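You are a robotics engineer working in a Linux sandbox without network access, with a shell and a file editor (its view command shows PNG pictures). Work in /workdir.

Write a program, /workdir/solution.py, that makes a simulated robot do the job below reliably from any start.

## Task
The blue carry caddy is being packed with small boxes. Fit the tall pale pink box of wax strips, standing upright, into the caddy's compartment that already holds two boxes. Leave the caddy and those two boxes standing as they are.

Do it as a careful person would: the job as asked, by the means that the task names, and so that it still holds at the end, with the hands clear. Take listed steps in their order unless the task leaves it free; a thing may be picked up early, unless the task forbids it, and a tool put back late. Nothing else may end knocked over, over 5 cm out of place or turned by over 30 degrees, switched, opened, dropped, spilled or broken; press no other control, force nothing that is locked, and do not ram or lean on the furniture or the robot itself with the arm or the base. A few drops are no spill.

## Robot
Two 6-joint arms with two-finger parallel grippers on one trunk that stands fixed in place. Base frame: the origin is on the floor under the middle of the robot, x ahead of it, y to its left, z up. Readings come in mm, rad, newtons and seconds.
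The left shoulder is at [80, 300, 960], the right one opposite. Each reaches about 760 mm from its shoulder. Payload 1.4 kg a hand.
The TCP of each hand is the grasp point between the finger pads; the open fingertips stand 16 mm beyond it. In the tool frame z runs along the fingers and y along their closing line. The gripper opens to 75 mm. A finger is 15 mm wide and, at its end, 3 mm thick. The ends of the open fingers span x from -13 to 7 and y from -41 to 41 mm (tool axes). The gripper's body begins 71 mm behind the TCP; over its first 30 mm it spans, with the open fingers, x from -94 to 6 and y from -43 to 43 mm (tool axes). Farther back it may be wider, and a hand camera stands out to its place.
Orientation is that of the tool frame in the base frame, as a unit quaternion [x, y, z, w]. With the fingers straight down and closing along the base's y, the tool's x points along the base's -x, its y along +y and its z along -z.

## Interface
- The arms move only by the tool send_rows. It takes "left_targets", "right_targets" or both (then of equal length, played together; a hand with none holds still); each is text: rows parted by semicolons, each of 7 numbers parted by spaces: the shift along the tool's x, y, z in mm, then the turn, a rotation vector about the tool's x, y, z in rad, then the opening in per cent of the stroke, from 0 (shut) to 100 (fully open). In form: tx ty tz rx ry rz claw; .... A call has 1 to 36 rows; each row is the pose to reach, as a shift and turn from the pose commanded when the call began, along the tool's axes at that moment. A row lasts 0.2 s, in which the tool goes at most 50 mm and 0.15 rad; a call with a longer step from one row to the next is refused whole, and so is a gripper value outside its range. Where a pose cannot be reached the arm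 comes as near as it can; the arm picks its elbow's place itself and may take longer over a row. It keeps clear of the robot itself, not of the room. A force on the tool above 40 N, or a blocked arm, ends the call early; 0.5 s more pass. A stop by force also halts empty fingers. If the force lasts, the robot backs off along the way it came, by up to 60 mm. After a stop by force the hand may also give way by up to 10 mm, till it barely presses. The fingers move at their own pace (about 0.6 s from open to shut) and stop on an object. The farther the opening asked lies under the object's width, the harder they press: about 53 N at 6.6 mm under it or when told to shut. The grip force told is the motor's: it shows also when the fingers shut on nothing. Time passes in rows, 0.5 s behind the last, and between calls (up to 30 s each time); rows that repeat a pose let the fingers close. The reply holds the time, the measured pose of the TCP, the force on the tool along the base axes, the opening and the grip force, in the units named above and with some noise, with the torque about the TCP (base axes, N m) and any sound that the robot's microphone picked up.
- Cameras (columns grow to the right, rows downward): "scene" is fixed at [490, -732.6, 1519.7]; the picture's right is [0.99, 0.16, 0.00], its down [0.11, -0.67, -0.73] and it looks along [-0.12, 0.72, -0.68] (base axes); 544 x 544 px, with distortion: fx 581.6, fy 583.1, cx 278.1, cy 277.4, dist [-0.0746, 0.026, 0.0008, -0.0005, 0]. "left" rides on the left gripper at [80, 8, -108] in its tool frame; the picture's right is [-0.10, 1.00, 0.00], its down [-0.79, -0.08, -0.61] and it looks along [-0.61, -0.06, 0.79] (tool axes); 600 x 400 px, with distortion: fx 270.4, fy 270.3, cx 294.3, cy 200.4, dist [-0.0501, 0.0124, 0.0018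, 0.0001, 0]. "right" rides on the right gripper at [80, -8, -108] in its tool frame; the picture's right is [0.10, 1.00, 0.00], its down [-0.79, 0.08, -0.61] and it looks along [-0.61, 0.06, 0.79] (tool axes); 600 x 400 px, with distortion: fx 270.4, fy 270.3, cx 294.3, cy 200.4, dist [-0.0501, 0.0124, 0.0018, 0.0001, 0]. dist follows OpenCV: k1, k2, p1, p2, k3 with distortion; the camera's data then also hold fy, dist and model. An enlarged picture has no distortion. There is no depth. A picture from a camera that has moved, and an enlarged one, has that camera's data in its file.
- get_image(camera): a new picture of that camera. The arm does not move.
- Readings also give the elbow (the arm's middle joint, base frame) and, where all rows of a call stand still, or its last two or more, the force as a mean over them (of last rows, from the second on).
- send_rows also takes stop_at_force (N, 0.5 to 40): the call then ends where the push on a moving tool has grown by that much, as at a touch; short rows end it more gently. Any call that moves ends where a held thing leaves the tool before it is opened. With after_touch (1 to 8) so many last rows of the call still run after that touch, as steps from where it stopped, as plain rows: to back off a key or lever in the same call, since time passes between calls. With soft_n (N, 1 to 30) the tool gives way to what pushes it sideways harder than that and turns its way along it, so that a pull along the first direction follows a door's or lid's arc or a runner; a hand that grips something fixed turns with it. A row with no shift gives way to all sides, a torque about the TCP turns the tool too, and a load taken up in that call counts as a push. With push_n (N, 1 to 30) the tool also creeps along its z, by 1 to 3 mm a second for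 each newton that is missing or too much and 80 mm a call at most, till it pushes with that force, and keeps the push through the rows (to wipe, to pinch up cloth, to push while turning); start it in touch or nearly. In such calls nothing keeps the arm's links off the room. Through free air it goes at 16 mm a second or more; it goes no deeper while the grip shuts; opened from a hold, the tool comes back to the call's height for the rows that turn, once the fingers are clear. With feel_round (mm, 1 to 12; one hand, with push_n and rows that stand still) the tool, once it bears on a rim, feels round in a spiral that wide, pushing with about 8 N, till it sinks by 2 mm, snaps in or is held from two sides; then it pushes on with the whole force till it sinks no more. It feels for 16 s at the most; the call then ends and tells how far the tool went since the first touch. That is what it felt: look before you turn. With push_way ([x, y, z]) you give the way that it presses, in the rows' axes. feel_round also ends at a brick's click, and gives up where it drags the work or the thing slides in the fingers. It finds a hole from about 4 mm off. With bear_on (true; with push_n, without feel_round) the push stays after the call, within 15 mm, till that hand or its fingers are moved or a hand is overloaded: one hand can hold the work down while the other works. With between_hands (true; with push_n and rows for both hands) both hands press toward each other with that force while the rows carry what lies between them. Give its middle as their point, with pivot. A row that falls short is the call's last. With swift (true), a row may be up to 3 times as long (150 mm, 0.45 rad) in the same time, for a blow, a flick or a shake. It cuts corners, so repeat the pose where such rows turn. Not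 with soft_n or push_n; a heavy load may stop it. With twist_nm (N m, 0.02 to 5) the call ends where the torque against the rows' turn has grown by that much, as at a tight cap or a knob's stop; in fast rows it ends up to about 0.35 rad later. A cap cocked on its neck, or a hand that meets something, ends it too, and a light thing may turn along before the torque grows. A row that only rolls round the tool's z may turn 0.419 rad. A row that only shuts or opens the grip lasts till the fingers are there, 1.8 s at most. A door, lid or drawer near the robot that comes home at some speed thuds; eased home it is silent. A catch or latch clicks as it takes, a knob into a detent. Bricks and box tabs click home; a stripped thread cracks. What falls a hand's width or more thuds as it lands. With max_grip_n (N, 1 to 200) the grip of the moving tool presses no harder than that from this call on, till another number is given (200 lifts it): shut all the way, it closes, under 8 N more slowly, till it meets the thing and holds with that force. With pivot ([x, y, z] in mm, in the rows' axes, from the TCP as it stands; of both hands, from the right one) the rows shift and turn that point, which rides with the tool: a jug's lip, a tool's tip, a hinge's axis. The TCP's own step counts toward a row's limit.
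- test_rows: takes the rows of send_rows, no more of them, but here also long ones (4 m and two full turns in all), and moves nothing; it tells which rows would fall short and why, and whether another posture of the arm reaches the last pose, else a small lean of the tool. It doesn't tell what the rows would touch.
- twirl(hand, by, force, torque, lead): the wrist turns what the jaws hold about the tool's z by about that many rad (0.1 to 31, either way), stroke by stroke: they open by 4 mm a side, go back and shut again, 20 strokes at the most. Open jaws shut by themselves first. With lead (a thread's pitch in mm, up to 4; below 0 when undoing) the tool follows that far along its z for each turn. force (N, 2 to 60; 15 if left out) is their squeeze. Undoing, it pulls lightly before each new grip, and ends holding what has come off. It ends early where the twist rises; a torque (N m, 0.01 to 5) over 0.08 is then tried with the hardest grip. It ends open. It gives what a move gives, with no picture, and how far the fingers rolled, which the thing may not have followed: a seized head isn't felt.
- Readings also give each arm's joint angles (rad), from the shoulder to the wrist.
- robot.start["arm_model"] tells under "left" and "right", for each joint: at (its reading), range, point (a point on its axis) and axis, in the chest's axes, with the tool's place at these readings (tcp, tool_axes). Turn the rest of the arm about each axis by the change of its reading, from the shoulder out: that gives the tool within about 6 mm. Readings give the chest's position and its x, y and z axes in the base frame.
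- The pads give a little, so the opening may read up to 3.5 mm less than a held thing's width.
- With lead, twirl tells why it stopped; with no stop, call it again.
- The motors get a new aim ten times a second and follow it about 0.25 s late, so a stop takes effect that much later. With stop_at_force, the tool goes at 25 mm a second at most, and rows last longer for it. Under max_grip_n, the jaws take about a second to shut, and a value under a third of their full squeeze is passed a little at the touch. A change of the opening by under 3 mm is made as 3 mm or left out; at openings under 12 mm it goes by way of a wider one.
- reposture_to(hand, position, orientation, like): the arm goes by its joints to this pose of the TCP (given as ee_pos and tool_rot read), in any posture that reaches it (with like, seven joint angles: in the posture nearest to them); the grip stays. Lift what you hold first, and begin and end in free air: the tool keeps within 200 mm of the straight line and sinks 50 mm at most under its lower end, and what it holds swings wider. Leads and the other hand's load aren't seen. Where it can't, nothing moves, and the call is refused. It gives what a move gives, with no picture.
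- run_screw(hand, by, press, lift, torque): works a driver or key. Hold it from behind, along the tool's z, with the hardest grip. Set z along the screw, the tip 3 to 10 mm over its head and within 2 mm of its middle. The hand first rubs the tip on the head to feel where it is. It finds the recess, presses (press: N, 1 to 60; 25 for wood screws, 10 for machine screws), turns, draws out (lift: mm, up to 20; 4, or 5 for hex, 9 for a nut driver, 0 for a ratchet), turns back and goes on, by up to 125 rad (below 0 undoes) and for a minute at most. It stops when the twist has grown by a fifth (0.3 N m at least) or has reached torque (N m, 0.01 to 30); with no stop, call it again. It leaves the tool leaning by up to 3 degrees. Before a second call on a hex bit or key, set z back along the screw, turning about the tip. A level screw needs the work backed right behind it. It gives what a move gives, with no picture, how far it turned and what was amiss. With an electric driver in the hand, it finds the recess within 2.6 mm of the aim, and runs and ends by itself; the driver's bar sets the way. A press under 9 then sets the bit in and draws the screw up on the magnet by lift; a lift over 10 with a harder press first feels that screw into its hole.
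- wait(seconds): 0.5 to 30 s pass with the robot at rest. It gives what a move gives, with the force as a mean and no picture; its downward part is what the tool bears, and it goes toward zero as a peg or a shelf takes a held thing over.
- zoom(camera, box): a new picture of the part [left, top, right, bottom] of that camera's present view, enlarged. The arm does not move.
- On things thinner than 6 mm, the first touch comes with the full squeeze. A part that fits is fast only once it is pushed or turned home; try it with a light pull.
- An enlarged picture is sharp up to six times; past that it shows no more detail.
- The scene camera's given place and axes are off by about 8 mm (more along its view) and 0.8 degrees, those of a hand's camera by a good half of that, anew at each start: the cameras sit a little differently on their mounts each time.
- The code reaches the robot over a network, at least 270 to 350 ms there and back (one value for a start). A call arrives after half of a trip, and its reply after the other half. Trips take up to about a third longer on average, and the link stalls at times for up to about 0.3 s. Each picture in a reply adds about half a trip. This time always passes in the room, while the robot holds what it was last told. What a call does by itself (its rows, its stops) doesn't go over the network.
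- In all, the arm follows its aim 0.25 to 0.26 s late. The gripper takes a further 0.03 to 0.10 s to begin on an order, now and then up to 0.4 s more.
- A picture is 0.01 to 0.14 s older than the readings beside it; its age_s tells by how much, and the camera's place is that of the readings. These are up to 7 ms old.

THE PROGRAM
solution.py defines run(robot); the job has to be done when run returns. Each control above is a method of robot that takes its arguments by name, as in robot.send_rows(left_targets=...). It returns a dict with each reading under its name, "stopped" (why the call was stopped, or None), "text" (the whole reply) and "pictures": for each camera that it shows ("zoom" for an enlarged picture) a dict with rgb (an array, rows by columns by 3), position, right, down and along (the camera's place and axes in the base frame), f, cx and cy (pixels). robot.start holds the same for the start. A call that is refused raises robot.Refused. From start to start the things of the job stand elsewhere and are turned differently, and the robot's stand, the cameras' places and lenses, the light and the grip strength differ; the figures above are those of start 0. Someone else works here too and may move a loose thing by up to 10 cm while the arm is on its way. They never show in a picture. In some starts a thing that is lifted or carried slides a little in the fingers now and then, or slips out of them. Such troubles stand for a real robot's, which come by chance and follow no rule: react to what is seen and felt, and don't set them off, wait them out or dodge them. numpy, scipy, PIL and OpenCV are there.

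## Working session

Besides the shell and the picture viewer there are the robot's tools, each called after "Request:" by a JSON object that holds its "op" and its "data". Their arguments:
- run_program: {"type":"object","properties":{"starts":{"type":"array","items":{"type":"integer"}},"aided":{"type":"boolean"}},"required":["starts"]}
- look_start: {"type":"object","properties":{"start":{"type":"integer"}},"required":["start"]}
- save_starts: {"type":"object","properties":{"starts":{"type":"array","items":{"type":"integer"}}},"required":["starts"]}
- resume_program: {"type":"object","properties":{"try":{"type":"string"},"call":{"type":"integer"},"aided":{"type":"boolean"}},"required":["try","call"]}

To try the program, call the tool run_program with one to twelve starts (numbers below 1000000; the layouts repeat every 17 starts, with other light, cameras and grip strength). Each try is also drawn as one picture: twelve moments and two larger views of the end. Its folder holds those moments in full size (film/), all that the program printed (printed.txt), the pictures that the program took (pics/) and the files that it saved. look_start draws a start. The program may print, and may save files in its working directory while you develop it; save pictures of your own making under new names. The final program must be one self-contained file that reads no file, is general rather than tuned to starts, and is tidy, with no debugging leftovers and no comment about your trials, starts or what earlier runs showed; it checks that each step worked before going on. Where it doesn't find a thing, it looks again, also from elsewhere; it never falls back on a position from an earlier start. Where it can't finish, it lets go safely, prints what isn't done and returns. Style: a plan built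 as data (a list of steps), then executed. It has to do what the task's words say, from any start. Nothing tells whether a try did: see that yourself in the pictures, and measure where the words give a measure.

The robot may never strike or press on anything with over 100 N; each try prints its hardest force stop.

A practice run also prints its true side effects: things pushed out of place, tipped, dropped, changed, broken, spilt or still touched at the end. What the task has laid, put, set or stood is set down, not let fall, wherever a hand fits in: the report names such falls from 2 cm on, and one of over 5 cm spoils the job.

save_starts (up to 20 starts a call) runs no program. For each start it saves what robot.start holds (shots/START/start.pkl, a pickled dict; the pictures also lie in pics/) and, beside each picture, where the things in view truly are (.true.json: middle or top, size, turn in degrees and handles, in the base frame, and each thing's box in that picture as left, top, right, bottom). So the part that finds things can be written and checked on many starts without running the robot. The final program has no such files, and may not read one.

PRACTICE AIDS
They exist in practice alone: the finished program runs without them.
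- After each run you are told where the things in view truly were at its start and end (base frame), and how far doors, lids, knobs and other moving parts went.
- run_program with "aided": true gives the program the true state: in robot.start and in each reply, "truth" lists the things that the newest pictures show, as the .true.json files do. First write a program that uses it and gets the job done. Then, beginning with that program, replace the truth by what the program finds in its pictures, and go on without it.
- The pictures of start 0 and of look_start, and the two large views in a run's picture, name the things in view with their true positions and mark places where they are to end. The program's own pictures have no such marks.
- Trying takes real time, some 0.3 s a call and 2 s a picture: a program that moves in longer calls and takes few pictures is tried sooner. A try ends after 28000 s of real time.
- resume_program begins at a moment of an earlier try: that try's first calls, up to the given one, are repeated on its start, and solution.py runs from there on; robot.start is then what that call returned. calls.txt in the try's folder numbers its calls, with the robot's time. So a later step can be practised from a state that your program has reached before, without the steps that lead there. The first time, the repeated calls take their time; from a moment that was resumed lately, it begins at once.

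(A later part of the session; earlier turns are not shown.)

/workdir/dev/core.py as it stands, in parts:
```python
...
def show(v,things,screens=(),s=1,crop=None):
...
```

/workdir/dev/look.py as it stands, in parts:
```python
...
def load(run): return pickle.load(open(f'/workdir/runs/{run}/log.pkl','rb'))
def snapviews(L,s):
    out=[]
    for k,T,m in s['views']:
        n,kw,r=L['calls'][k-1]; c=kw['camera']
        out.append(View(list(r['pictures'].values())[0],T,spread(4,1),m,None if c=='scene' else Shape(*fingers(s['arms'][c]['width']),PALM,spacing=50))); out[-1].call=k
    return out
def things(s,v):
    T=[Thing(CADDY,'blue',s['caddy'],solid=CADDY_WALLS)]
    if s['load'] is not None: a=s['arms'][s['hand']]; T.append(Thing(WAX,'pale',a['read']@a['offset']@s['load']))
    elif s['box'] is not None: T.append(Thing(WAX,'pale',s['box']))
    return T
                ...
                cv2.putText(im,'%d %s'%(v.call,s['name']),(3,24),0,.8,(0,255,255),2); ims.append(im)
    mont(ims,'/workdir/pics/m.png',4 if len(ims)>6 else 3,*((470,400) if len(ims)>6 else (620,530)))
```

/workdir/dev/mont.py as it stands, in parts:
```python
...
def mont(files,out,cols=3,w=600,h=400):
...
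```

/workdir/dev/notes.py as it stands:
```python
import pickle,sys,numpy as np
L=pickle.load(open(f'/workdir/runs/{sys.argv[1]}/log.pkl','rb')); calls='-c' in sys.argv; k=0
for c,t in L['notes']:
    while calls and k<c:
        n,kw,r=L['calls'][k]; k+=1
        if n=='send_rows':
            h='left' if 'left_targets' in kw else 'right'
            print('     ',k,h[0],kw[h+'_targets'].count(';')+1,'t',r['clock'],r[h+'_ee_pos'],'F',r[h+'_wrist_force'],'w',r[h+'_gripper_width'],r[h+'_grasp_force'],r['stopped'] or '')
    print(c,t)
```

```bash
cd /workdir; python dev/notes.py 011_start50 -c | sed -n '/^75 load/,/^87 --/p' | cut -c1-170;  python dev/notes.py 011_start50 -c | sed -n '/^108 load/,/^126/p' | cut -c1-170; python - <<'E'
import pickle,numpy as np
L=pickle.load(open('runs/011_start50/log.pkl','rb'))
for k in (56,78,80,113):
    n,kw,r=L['calls'][k-1]; print(k,n,kw.get('left_targets','').split(';')[-1]); print(r['text'][:700]); print()
E
```

```text
75 load (0.97 51) [ 1.1 -0.1 -1.5  0.1 -2.2 -0.1] [-0.88  0.02 26.95] -1.91
75 caddy (0.91 155) [ 0.2 -0.2  0.   0.  -0.  -0.2] [-0.   0.1 -0.7 -0.3  0.2  0.1]
75 -- check the grip cpu 28.8
      76 l 12 t 157.4 [474.1, 160.6, 1096.6] F [-4.3, 2.1, -4.5] w 24.4 11.4 
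76 -- lift the box cpu 28.8
77 load (0.96 59) [22.3  0.2 14.2  0.  -1.4  0. ] [ 2.44 -0.25 53.29] -3.28
77 caddy (0.91 113) [ 1.1  0.2 -0.  -0.   0.  -0.3] [-0.9 -0.2  2.   0.4 -0.5  0.6]
77 -- keep hold of the box cpu 29.1
      78 l 16 t 162.2 [365.7, -99.1, 1124.7] F [-1.9, 6.5, -4.3] w 24.4 11.7 
78 -- carry it before the caddy cpu 29.1
79 load (0.93 59) [-1.  -0.1 -0.2  0.1 -1.4 -0.1] [ 3.24 -0.27 52.36] -4.65
79 caddy (0.88 150) [-1.5  0.   0.  -0.   0.   0.2] [ 2.1 -0.  -7.4  0.9 -0.9 -1.2]
79 -- sight the caddy cpu 29.4
      80 l 5 t 164.5 [391.3, -111.0, 1133.4] F [-1.5, 0.9, -0.8] w 24.4 11.9 
80 -- carry it over the gap cpu 29.4
80 -- turn back cpu 29.4
81 load (0.94 60) [-1.1 -0.1  0.4  0.1 -1.  -0.1] [ 3.12 -0.26 51.73] -5.62
81 caddy (0.87 129) [ 0.4  1.3 -0.   0.  -0.  -0.1] [-0.1 -0.4  1.5 -0.4  0.7  0. ]
81 -- sight the box in the hand cpu 29.6
      82 l 2 t 166.6 [391.4, -110.7, 1128.6] F [-2.2, 3.6, -1.6] w 24.4 11.3 
82 -- lift it clear cpu 29.6
83 load (0.95 61) [-0.4 -0.1  0.1  0.  -0.3 -0. ] [ 3.02 -0.25 51.52] -5.89
83 caddy (0.90 135) [-0.5  0.6 -0.  -0.  -0.   0. ] [ 0.1 -0.2  0.8 -0.   0.  -0. ]
83 -- sight the box in the hand cpu 29.9
      84 l 20 t 172.2 [472.7, 160.6, 1116.3] F [2.7, -2.3, 3.0] w 24.4 11.6 
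84 -- carry it across cpu 29.9
85 load (0.88 59) [ 1.7  0.3 -0.5 -0.1  1.3  0.2] [ 3.27 -0.33 52.57] -4.59
85 caddy (0.96 107) [ 1.1  0.  -0.  -0.   0.  -0.3] [-1.5 -0.   3.9 -0.4 -0.   0.7]
85 -- sight it again cpu 30.2
      86 l 15 t 176.8 [475.1, 162.3, 993.7] F [0.1, -1.0, 0.4] w 24.4 11.6 
86 -- lower the box cpu 30.2
      87 l 6 t 178.8 [475.6, 162.1, 977.2] F [0.4, 0.2, 2.1] w 24.4 11.8 
      88 l 6 t 180.8 [478.3, 161.2, 975.9] F [0.4, -0.2, 3.0] w 24.4 11.8 
88 down [ 5.8 -1.   3.3 -0.7 -1.9  0.1]
88 -- set it down cpu 30.2
      89 l 2 t 182.3 [477.9, 161.5, 973.8] F [-0.3, -0.9, 2.4] w 64.5 0.0 
89 -- let go cpu 30.2
      90 l 10 t 185.1 [397.0, 184.8, 1049.7] F [2.3, 1.0, -2.0] w 64.5 0.0 
      91 l 7 t 187.3 [279.9, 230.0, 1090.8] F [-0.5, -1.2, -2.9] w 64.5 0.1 
91 -- withdraw cpu 30.2
      92 l 2 t 192.5 [278.7, 230.3, 1091.5] F [0.8, -1.0, 0.9] w 10.4 0.0 
      93 r 7 t 194.7 [271.3, -228.9, 1086.0] F [-1.4, -0.7, -3.3] w 8.6 0.1 
      94 r 2 t 195.9 [271.3, -228.9, 1086.1] F [-2.7, -1.4, -2.0] w 8.6 0.1 
97 caddy 0.93
97 box 0.78 (0.34 0.06 0.38)
97 -- find the caddy and the box cpu 34.1
97 -- find the gap between the packed boxes cpu 34.1
97 plan 0.85 True left 55.00 39.00
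97 -- choose a hand and a grasp cpu 34.8
      98 r 7 t 204.2 [270.1, -376.4, 1088.8] F [-1.3, 1.0, -1.3] w 8.6 0.1 
98 -- make room cpu 34.8
      99 l 2 t 205.8 [278.7, 230.5, 1092.0] F [1.1, -0.1, 0.2] w 64.5 0.1 
99 -- open the hand cpu 34.8
      100 l 7 t 208.0 [388.3, 190.6, 1039.9] F [0.1, 0.5, 2.0] w 64.5 0.0 
100 -- go before the box cpu 34.8
101 sight box 0.34 (0.93 113) (0.94 245) [ 0.1 -0.3 -0.  -0.   0.  -0.4] [-1.   3.8  4.7  0.9  0.2 -0.1]
101 -- sight the box cpu 35.5
      102 l 6 t 211.2 [434.7, 172.8, 983.7] F [0.4, -0.1, 1.4] w 64.5 0.1 
102 -- come closer cpu 35.5
103 sight box 0.37 (0.99 71) (0.83 202) [ 1.5 -0.4  0.  -0.   0.  -0.1] [ 0.7  0.3 -1.   0.1  0.1 -0.4]
103 -- sight the box from close by cpu 36.1
      104 l 7 t 214.5 [468.2, 163.3, 940.0] F [-4.4, 0.2, -0.8] w 64.5 0.1 
      105 l 2 t 215.7 [473.4, 162.1, 947.4] F [-1.6, -0.4, -0.3] w 64.5 0.1 
105 -- straddle the box cpu 36.1
106 sight box 0.37 (0.93 79) (0.77 110) [ 1.5 -0.8 -0.   0.   0.  -0.4] [-0.1  0.3 -1.2 -0.2  0.2 -0.4]
106 -- sight the box between the fingers cpu 36.7
106 -- centre on the box cpu 36.7
      107 l 2 t 220.8 [473.7, 162.2, 947.7] F [-1.6, -1.1, 0.4] w 24.4 11.9 
107 -- grip the box cpu 36.7
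108 load (0.96 57) [ 1.1 -0.1 -0.7 -0.  -2.1 -0. ] [-1.41  0.07 28.81] -1.85
108 caddy (0.87 148) [-0.3  0.   0.   0.  -0.  -0.1] [ 0.1 -0.  -1.1 -0.4  0.   0.1]
108 -- check the grip cpu 37.0
      109 l 12 t 224.8 [478.5, 162.1, 1098.1] F [-2.3, 2.0, -3.0] w 24.4 12.2 
109 -- lift the box cpu 37.0
110 load (0.95 63) [ 1.7  0.3  6.4  0.1 -7.4 -0.1] [-1.04 -0.27 34.41] -9.27
110 caddy (0.92 105) [ 1.1 -0.3  0.  -0.   0.  -0.3] [-0.9  0.2  1.4  0.3 -0.5  0.7]
110 -- keep hold of the box cpu 37.3
      111 l 16 t 229.7 [360.9, -98.8, 1107.4] F [0.6, 1.0, -1.3] w 24.4 11.9 
111 -- carry it before the caddy cpu 37.3
112 load (0.99 60) [ 3.3 -0.2 -0.3  0.1  4.1 -0.1] [-1.17 -0.18 36.62] -5.16
112 caddy (0.84 170) [ 0.3  1.8  0.  -0.   0.  -0.2] [-0.4 -2.5 -8.   1.3 -1.2  0.4]
112 -- sight the caddy cpu 37.6
      113 l 6 t 232.1 [399.8, -110.0, 1123.0] F [-1.2, 1.0, 0.5] w 24.4 11.7 
113 -- carry it over the gap cpu 37.6
113 -- turn back cpu 37.6
114 load (0.96 61) [ 0.4  0.  -0.2  0.   0.3  0. ] [-0.96 -0.21 36.78] -4.84
114 caddy (0.91 140) [-2.   0.3 -0.   0.  -0.   0.4] [ 0.8 -0.1  2.6 -0.6  0.9 -0.6]
114 -- sight the box in the hand cpu 37.9
114 -- lift it clear cpu 37.9
115 load (0.96 60) [ 0.   0.  -0.  -0.   0.1  0. ] [-0.99 -0.2  36.8 ] -4.75
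115 caddy (0.89 140) [-0.5 -0.2  0.   0.  -0.   0.1] [ 0.1  0.1  0.2 -0.   0.2 -0.1]
115 -- sight the box in the hand cpu 38.2
      116 l 20 t 238.5 [475.1, 161.9, 1101.4] F [3.4, -1.0, 2.9] w 24.4 12.3 
116 -- carry it across cpu 38.2
117 load (0.93 57) [ 1.1  0.2 -0.1 -0.1  1.8  0.2] [-1.39 -0.28 37.63] -2.95
117 caddy (0.93 121) [ 1.7 -1.  -0.  -0.   0.  -0.3] [-2.3  1.4  4.6 -0.7  0.1  0.2]
117 -- sight it again cpu 38.6
      118 l 15 t 243.1 [492.6, 157.0, 1005.0] F [1.4, -2.2, 5.3] w 24.4 11.4 
118 -- lower the box cpu 38.6
      119 l 6 t 245.2 [492.7, 157.1, 1005.1] F [1.4, -2.3, 5.7] w 24.4 12.4 
119 -- set the box down cpu 38.6
      120 l 2 t 246.6 [482.7, 160.7, 986.6] F [-0.7, -0.6, 1.3] w 64.5 0.0 
120 -- let go cpu 38.6
      121 l 10 t 249.4 [400.1, 184.1, 1058.1] F [0.3, 0.3, -2.2] w 64.5 0.0 
      122 l 7 t 251.7 [283.3, 231.6, 1090.2] F [-0.8, -1.8, -2.7] w 64.5 0.1 
122 -- withdraw cpu 38.6
      123 l 2 t 256.8 [281.8, 231.7, 1091.9] F [-0.6, -0.2, -1.5] w 10.4 0.1 
      124 r 7 t 259.6 [269.9, -228.9, 1087.9] F [-0.7, -2.1, -2.0] w 8.6 0.0 
      125 r 2 t 260.8 [269.9, -228.9, 1087.9] F [-1.2, -1.0, -2.7] w 8.6 0.2 
128 caddy 0.94
128 box 0.35 (0.04 0.00 0.31)
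      129 l 5 t 268.4 [326.3, 160.0, 1086.9] F [-2.1, 2.0, -4.0] w 7.3 0.1 
      130 l 2 t 269.6 [326.4, 160.0, 1087.0] F [-1.7, 2.7, -3.1] w 7.3 0.2 
      131 r 5 t 271.4 [324.8, -147.2, 1088.7] F [0.9, -0.9, -1.3] w 8.6 0.1 
      132 r 2 t 272.6 [324.8, -147.1, 1088.7] F [0.6, -2.0, -1.8] w 8.6 0.0 
135 caddy 0.93
135 box 0.31 (0.00 0.00 0.31)
      136 l 9 t 280.9 [315.6, 325.7, 1086.4] F [-1.9, -2.8, -2.1] w 7.3 0.0 
      137 l 2 t 282.2 [315.7, 325.7, 1086.5] F [-1.4, -1.6, -4.2] w 7.3 0.0 
      138 r 9 t 284.8 [301.1, -327.1, 1086.3] F [-1.9, 1.9, -0.2] w 8.6 0.1 
      139 r 2 t 286.0 [301.1, -327.0, 1086.4] F [-1.6, 1.7, -2.6] w 8.6 0.0 
142 caddy 0.91
142 box 0.14 (-0.02 0.12 0.04)
142 -- find the caddy and the box cpu 51.5
      143 l 6 t 293.9 [280.9, 233.7, 1090.2] F [3.0, 0.7, 2.1] w 7.3 0.0 
      144 l 2 t 295.1 [280.9, 233.6, 1090.2] F [1.6, 0.9, 0.9] w 7.3 0.1 
      145 r 6 t 297.1 [270.4, -226.6, 1088.3] F [0.2, -1.4, 1.0] w 8.6 0.0 
      146 r 2 t 298.3 [270.4, -226.6, 1088.3] F [0.5, 0.5, -0.2] w 8.6 0.0 
149 caddy 0.93
149 box 0.30 (-0.00 0.00 0.31)
      150 l 5 t 305.7 [330.5, 157.2, 1088.3] F [-1.8, 2.6, -3.9] w 7.3 0.0 
      151 l 2 t 306.9 [330.5, 157.2, 1088.3] F [-2.3, 1.7, -2.9] w 7.3 0.0 
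      152 r 5 t 308.8 [321.4, -150.5, 1088.4] F [-3.0, -2.9, -3.5] w 8.6 0.1 
      153 r 2 t 310.0 [321.4, -150.5, 1088.4] F [-1.9, -2.4, -2.9] w 8.6 0.1 
156 caddy 0.92
156 box 0.30 (0.00 0.00 0.30)
      157 l 9 t 318.1 [313.1, 327.7, 1086.6] F [-1.4, -2.4, -2.2] w 7.3 0.1 
      158 l 2 t 319.3 [313.1, 327.7, 1086.7] F [-1.5, -2.6, -2.4] w 7.3 0.0 
      159 r 9 t 322.0 [300.1, -325.2, 1085.8] F [-1.6, 0.7, -2.5] w 8.6 0.0 
      160 r 2 t 323.2 [300.1, -325.2, 1085.8] F [-0.8, 0.2, -3.2] w 8.6 0.0 
163 caddy 0.91
163 box 0.14 (-0.07 0.07 0.13)
163 -- find the caddy and the box cpu 63.8
      164 l 6 t 330.8 [280.9, 233.5, 1088.5] F [1.1, 1.0, 1.9] w 7.3 0.0 
      165 l 2 t 332.0 [280.9, 233.5, 1088.5] F [1.6, 0.0, 2.0] w 7.3 0.1 
      166 r 6 t 334.0 [268.8, -225.8, 1089.2] F [1.3, -1.1, 0.9] w 8.6 0.1 
      167 r 2 t 335.2 [268.7, -225.8, 1089.2] F [1.6, -0.5, 1.1] w 8.6 0.1 
170 caddy 0.94
170 box 0.31 (0.00 0.00 0.31)
      171 l 5 t 343.2 [330.4, 158.7, 1087.3] F [-2.7, 2.0, -3.3] w 7.3 0.1 
      172 l 2 t 344.4 [330.4, 158.6, 1087.4] F [-1.2, 2.1, -3.5] w 7.3 0.1 
      173 r 5 t 346.2 [322.8, -149.2, 1087.0] F [-1.9, -1.7, -3.7] w 8.6 0.1 
      174 r 2 t 347.5 [322.8, -149.2, 1087.0] F [-1.5, -2.0, -3.1] w 8.6 0.1 
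177 caddy 0.92
177 box 0.31 (0.00 0.00 0.31)
      178 l 9 t 356.1 [312.8, 326.9, 1087.4] F [-1.6, -1.5, -2.5] w 7.3 0.0 
      179 l 2 t 357.4 [312.8, 326.9, 1087.4] F [-0.5, -1.5, -2.3] w 7.3 0.2 
      180 r 9 t 360.0 [302.1, -325.5, 1086.3] F [-1.7, 1.2, -2.5] w 8.6 0.1 
      181 r 2 t 361.2 [302.2, -325.5, 1086.3] F [-1.3, 2.1, -2.9] w 8.6 0.0 
184 caddy 0.91
184 box 0.12 (-0.08 0.06 0.13)
184 -- find the caddy and the box cpu 77.5
108 load (0.96 57) [ 1.1 -0.1 -0.7 -0.  -2.1 -0. ] [-1.41  0.07 28.81] -1.85
108 caddy (0.87 148) [-0.3  0.   0.   0.  -0.  -0.1] [ 0.1 -0.  -1.1 -0.4  0.   0.1]
108 -- check the grip cpu 37.0
      109 l 12 t 224.8 [478.5, 162.1, 1098.1] F [-2.3, 2.0, -3.0] w 24.4 12.2 
109 -- lift the box cpu 37.0
110 load (0.95 63) [ 1.7  0.3  6.4  0.1 -7.4 -0.1] [-1.04 -0.27 34.41] -9.27
110 caddy (0.92 105) [ 1.1 -0.3  0.  -0.   0.  -0.3] [-0.9  0.2  1.4  0.3 -0.5  0.7]
110 -- keep hold of the box cpu 37.3
      111 l 16 t 229.7 [360.9, -98.8, 1107.4] F [0.6, 1.0, -1.3] w 24.4 11.9 
111 -- carry it before the caddy cpu 37.3
112 load (0.99 60) [ 3.3 -0.2 -0.3  0.1  4.1 -0.1] [-1.17 -0.18 36.62] -5.16
112 caddy (0.84 170) [ 0.3  1.8  0.  -0.   0.  -0.2] [-0.4 -2.5 -8.   1.3 -1.2  0.4]
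112 -- sight the caddy cpu 37.6
      113 l 6 t 232.1 [399.8, -110.0, 1123.0] F [-1.2, 1.0, 0.5] w 24.4 11.7 
113 -- carry it over the gap cpu 37.6
113 -- turn back cpu 37.6
114 load (0.96 61) [ 0.4  0.  -0.2  0.   0.3  0. ] [-0.96 -0.21 36.78] -4.84
114 caddy (0.91 140) [-2.   0.3 -0.   0.  -0.   0.4] [ 0.8 -0.1  2.6 -0.6  0.9 -0.6]
114 -- sight the box in the hand cpu 37.9
114 -- lift it clear cpu 37.9
115 load (0.96 60) [ 0.   0.  -0.  -0.   0.1  0. ] [-0.99 -0.2  36.8 ] -4.75
115 caddy (0.89 140) [-0.5 -0.2  0.   0.  -0.   0.1] [ 0.1  0.1  0.2 -0.   0.2 -0.1]
115 -- sight the box in the hand cpu 38.2
      116 l 20 t 238.5 [475.1, 161.9, 1101.4] F [3.4, -1.0, 2.9] w 24.4 12.3 
116 -- carry it across cpu 38.2
117 load (0.93 57) [ 1.1  0.2 -0.1 -0.1  1.8  0.2] [-1.39 -0.28 37.63] -2.95
117 caddy (0.93 121) [ 1.7 -1.  -0.  -0.   0.  -0.3] [-2.3  1.4  4.6 -0.7  0.1  0.2]
117 -- sight it again cpu 38.6
      118 l 15 t 243.1 [492.6, 157.0, 1005.0] F [1.4, -2.2, 5.3] w 24.4 11.4 
118 -- lower the box cpu 38.6
      119 l 6 t 245.2 [492.7, 157.1, 1005.1] F [1.4, -2.3, 5.7] w 24.4 12.4 
119 -- set the box down cpu 38.6
      120 l 2 t 246.6 [482.7, 160.7, 986.6] F [-0.7, -0.6, 1.3] w 64.5 0.0 
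120 -- let go cpu 38.6
      121 l 10 t 249.4 [400.1, 184.1, 1058.1] F [0.3, 0.3, -2.2] w 64.5 0.0 
      122 l 7 t 251.7 [283.3, 231.6, 1090.2] F [-0.8, -1.8, -2.7] w 64.5 0.1 
122 -- withdraw cpu 38.6
      123 l 2 t 256.8 [281.8, 231.7, 1091.9] F [-0.6, -0.2, -1.5] w 10.4 0.1 
      124 r 7 t 259.6 [269.9, -228.9, 1087.9] F [-0.7, -2.1, -2.0] w 8.6 0.0 
      125 r 2 t 260.8 [269.9, -228.9, 1087.9] F [-1.2, -1.0, -2.7] w 8.6 0.2 
128 caddy 0.94
128 box 0.35 (0.04 0.00 0.31)
      129 l 5 t 268.4 [326.3, 160.0, 1086.9] F [-2.1, 2.0, -4.0] w 7.3 0.1 
      130 l 2 t 269.6 [326.4, 160.0, 1087.0] F [-1.7, 2.7, -3.1] w 7.3 0.2 
      131 r 5 t 271.4 [324.8, -147.2, 1088.7] F [0.9, -0.9, -1.3] w 8.6 0.1 
      132 r 2 t 272.6 [324.8, -147.1, 1088.7] F [0.6, -2.0, -1.8] w 8.6 0.0 
135 caddy 0.93
135 box 0.31 (0.00 0.00 0.31)
      136 l 9 t 280.9 [315.6, 325.7, 1086.4] F [-1.9, -2.8, -2.1] w 7.3 0.0 
      137 l 2 t 282.2 [315.7, 325.7, 1086.5] F [-1.4, -1.6, -4.2] w 7.3 0.0 
      138 r 9 t 284.8 [301.1, -327.1, 1086.3] F [-1.9, 1.9, -0.2] w 8.6 0.1 
      139 r 2 t 286.0 [301.1, -327.0, 1086.4] F [-1.6, 1.7, -2.6] w 8.6 0.0 
142 caddy 0.91
142 box 0.14 (-0.02 0.12 0.04)
142 -- find the caddy and the box cpu 51.5
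      143 l 6 t 293.9 [280.9, 233.7, 1090.2] F [3.0, 0.7, 2.1] w 7.3 0.0 
      144 l 2 t 295.1 [280.9, 233.6, 1090.2] F [1.6, 0.9, 0.9] w 7.3 0.1 
      145 r 6 t 297.1 [270.4, -226.6, 1088.3] F [0.2, -1.4, 1.0] w 8.6 0.0 
      146 r 2 t 298.3 [270.4, -226.6, 1088.3] F [0.5, 0.5, -0.2] w 8.6 0.0 
149 caddy 0.93
149 box 0.30 (-0.00 0.00 0.31)
      150 l 5 t 305.7 [330.5, 157.2, 1088.3] F [-1.8, 2.6, -3.9] w 7.3 0.0 
      151 l 2 t 306.9 [330.5, 157.2, 1088.3] F [-2.3, 1.7, -2.9] w 7.3 0.0 
      152 r 5 t 308.8 [321.4, -150.5, 1088.4] F [-3.0, -2.9, -3.5] w 8.6 0.1 
      153 r 2 t 310.0 [321.4, -150.5, 1088.4] F [-1.9, -2.4, -2.9] w 8.6 0.1 
156 caddy 0.92
156 box 0.30 (0.00 0.00 0.30)
      157 l 9 t 318.1 [313.1, 327.7, 1086.6] F [-1.4, -2.4, -2.2] w 7.3 0.1 
      158 l 2 t 319.3 [313.1, 327.7, 1086.7] F [-1.5, -2.6, -2.4] w 7.3 0.0 
      159 r 9 t 322.0 [300.1, -325.2, 1085.8] F [-1.6, 0.7, -2.5] w 8.6 0.0 
      160 r 2 t 323.2 [300.1, -325.2, 1085.8] F [-0.8, 0.2, -3.2] w 8.6 0.0 
163 caddy 0.91
163 box 0.14 (-0.07 0.07 0.13)
163 -- find the caddy and the box cpu 63.8
      164 l 6 t 330.8 [280.9, 233.5, 1088.5] F [1.1, 1.0, 1.9] w 7.3 0.0 
      165 l 2 t 332.0 [280.9, 233.5, 1088.5] F [1.6, 0.0, 2.0] w 7.3 0.1 
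      166 r 6 t 334.0 [268.8, -225.8, 1089.2] F [1.3, -1.1, 0.9] w 8.6 0.1 
      167 r 2 t 335.2 [268.7, -225.8, 1089.2] F [1.6, -0.5, 1.1] w 8.6 0.1 
170 caddy 0.94
170 box 0.31 (0.00 0.00 0.31)
      171 l 5 t 343.2 [330.4, 158.7, 1087.3] F [-2.7, 2.0, -3.3] w 7.3 0.1 
      172 l 2 t 344.4 [330.4, 158.6, 1087.4] F [-1.2, 2.1, -3.5] w 7.3 0.1 
      173 r 5 t 346.2 [322.8, -149.2, 1087.0] F [-1.9, -1.7, -3.7] w 8.6 0.1 
      174 r 2 t 347.5 [322.8, -149.2, 1087.0] F [-1.5, -2.0, -3.1] w 8.6 0.1 
177 caddy 0.92
177 box 0.31 (0.00 0.00 0.31)
      178 l 9 t 356.1 [312.8, 326.9, 1087.4] F [-1.6, -1.5, -2.5] w 7.3 0.0 
      179 l 2 t 357.4 [312.8, 326.9, 1087.4] F [-0.5, -1.5, -2.3] w 7.3 0.2 
      180 r 9 t 360.0 [302.1, -325.5, 1086.3] F [-1.7, 1.2, -2.5] w 8.6 0.1 
      181 r 2 t 361.2 [302.2, -325.5, 1086.3] F [-1.3, 2.1, -2.9] w 8.6 0.0 
184 caddy 0.91
184 box 0.12 (-0.08 0.06 0.13)
184 -- find the caddy and the box cpu 77.5
56 send_rows -125.7068 9.0621 -84.5927 -0.0018 -0.0126 0.0014 0.0000
clock: 114.8
left_ee_pos: [454.3, 172.6, 1073.8]
left_tool_rot: [0.204, 0.856, -0.075, 0.469]
left_wrist_force: [-1.7, 1.7, -4.0]
left_wrist_torque: [0.0, -0.08, -0.05]
left_gripper_width: 4.4
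left_grasp_force: 0.0
left_joint angles: [0.293, -0.127, 0.0, 1.857, 0.426, 1.487, -0.131]
left_elbow: [46.9, 303.9, 1221.8]
right_ee_pos: [272.2, -376.6, 1088.4]
right_tool_rot: [-0.001, 0.955, 0.021, 0.297]
right_wrist_force: [0.0, 0.3, 1.2]
right_wrist_torque: [0.01, 0.01, 0.02]
right_gripper_width: 8.6
right_grasp_force: 0.1
right_joint angles: [-0.499, -0.417, 0.0, 1.765, 1.269, 1.257, -0.417]
right_elbow: [-17.0, -257.8, 1201.1]
left joints allow a turn about the tool's z of: [1.92, -2.269]
chest

78 send_rows -26.8874 -279.4817 -44.1524 0.0722 0.0224 0.0468 0.0000
clock: 162.2
left_ee_pos: [365.7, -99.1, 1124.7]
left_tool_rot: [0.2, 0.874, -0.06, 0.439]
left_wrist_force: [-1.9, 6.5, -4.3]
left_wrist_torque: [-0.04, 0.02, -0.05]
left_gripper_width: 24.4
left_grasp_force: 11.7
left_joint angles: [1.058, 0.494, 0.0, 0.822, 1.038, 2.107, 0.38]
left_elbow: [130.9, 174.0, 1192.9]
right_ee_pos: [268.9, -376.2, 1087.5]
right_tool_rot: [0.001, 0.956, 0.022, 0.292]
right_wrist_force: [-1.3, 1.8, -0.8]
right_wrist_torque: [-0.01, 0.04, 0.0]
right_gripper_width: 8.6
right_grasp_force: 0.1
right_joint angles: [-0.503, -0.421, 0.0, 1.766, 1.279, 1.262, -0.417]
right_elbow: [-17.0, -258.1, 1201.1]
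left joints allow a turn about the tool's z of: [2.443, -1.571]
chest

80 send_rows -41.8072 2.5246 41.6766 -0.0041 0.0347 -0.0436 0.0000
clock: 164.5
left_ee_pos: [391.3, -111.0, 1133.4]
left_tool_rot: [0.189, 0.876, -0.068, 0.438]
left_wrist_force: [-1.5, 0.9, -0.8]
left_wrist_torque: [-0.08, -0.05, 0.01]
left_gripper_width: 24.4
left_grasp_force: 11.9
left_joint angles: [1.019, 0.731, 0.0, 0.372, 1.234, 2.075, 0.375]
left_elbow: [162.8, 133.2, 1155.9]
left hand out of reach, approached as far as the arm can: row 3 (row 3: the arm can't take that pose from this posture; short by 17.0 mm and 0.017 rad)
right_ee_pos: [269.0, -376.2, 1087.5]
right_tool_rot: [0.001, 0.956, 0.022, 0.293]
right_wrist_force: [-0.4, 0.8, -1.3]
right_wrist_torque: [0.01, 0.05, -0.07]
right_gripper_width: 8.6
right_grasp_force: 0.0
right_joint angles:

113 send_rows -48.1746 9.4713 38.9979 0.0172 -0.0385 -0.0175 0.0000
clock: 232.1
left_ee_pos: [399.8, -110.0, 1123.0]
left_tool_rot: [0.19, 0.884, -0.076, 0.42]
left_wrist_force: [-1.2, 1.0, 0.5]
left_wrist_torque: [-0.06, -0.03, 0.05]
left_gripper_width: 24.4
left_grasp_force: 11.7
left_joint angles: [0.986, 0.777, 0.0, 0.314, 1.262, 2.019, 0.374]
left_elbow: [173.0, 129.0, 1148.2]
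left hand out of reach, approached as far as the arm can: row 4 (row 4: the arm can't take that pose from this posture; short by 7.0 mm and 0.0 rad)
right_ee_pos: [270.5, -376.6, 1089.2]
right_tool_rot: [-0.002, 0.955, 0.019, 0.295]
right_wrist_force: [-1.1, 0.1, -0.9]
right_wrist_torque: [0.02, -0.01, -0.01]
right_gripper_width: 8.6
right_grasp_force: 0.0
right_joint angles: [-0
```

```bash
cd /workdir/dev; python - <<'E'
from look import *
ims=[]
for run,calls in (('011_start44',(56,58)),('011_start46',(46,52)),('011_start34',(60,)),('011_start50',(110,))):
    L=load(run)
    for s in L['snaps']:
        if s['caddy'] is None: continue
        for v in snapviews(L,s):
            if v.call in calls:
                im=show(v,things(s,v),s=1.5); im=np.ascontiguousarray(im[::-1,::-1][:,100:800])
                cv2.putText(im,'%s %d %s'%(run,v.call,s['name']),(3,24),0,.8,(0,255,255),2); ims.append(im)
mont(ims,'/workdir/pics/m.png',3,620,530)
L=load('011_start44'); print(L['calls'][57][2]['truth'][:3])
E
ls ../runs/011_start50; cat ../runs/011_start50/printed.txt
```

```text
[{'name': 'wax strips box', 'centre': [434.0, -68.0, 979.0], 'size': [75.0, 25.0, 135.0], 'yaw': 1.0, 'tilt': 2, 'foot_top_z': [910.0, 1047.0]}, {'name': 'carry caddy', 'centre': [494.0, -70.0, 955.0], 'size': [360.0, 260.0, 210.0], 'yaw': -90.0, 'tilt': 0, 'foot_top_z': [850.0, 1060.0], 'handles': [[494.0, -70.0, 1048.0]]}, {'name': 'cotton buds box', 'centre': [435.0, 40.0, 896.0], 'size': [80.0, 50.0, 85.0], 'yaw': -90.0, 'tilt': 0, 'foot_top_z': [854.0, 939.0]}]
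calls.txt
film
film.png
log.pkl
pics
printed.txt
solution.py
Could not keep hold of the box: the box has slid too far in the fingers.
Could not lift the box: the left arm was stopped: stopped in row 10 (left hand): the held thing left the tool; the commanded pose is now the measured one.
Could not carry it over the gap: the left arm does not get where it should.
Could not carry it over the gap: the left arm does not get where it should.
Could not lower the box: the left arm does not get where it should.
Could not find the caddy and the box: the caddy, with the box standing beside it, is not to be seen.
Could not find the caddy and the box: the caddy, with the box standing beside it, is not to be seen.
Could not find the caddy and the box: the caddy, with the box standing beside it, is not to be seen.
Not done: the box of wax strips is not seen to stand in the caddy's gap.
```

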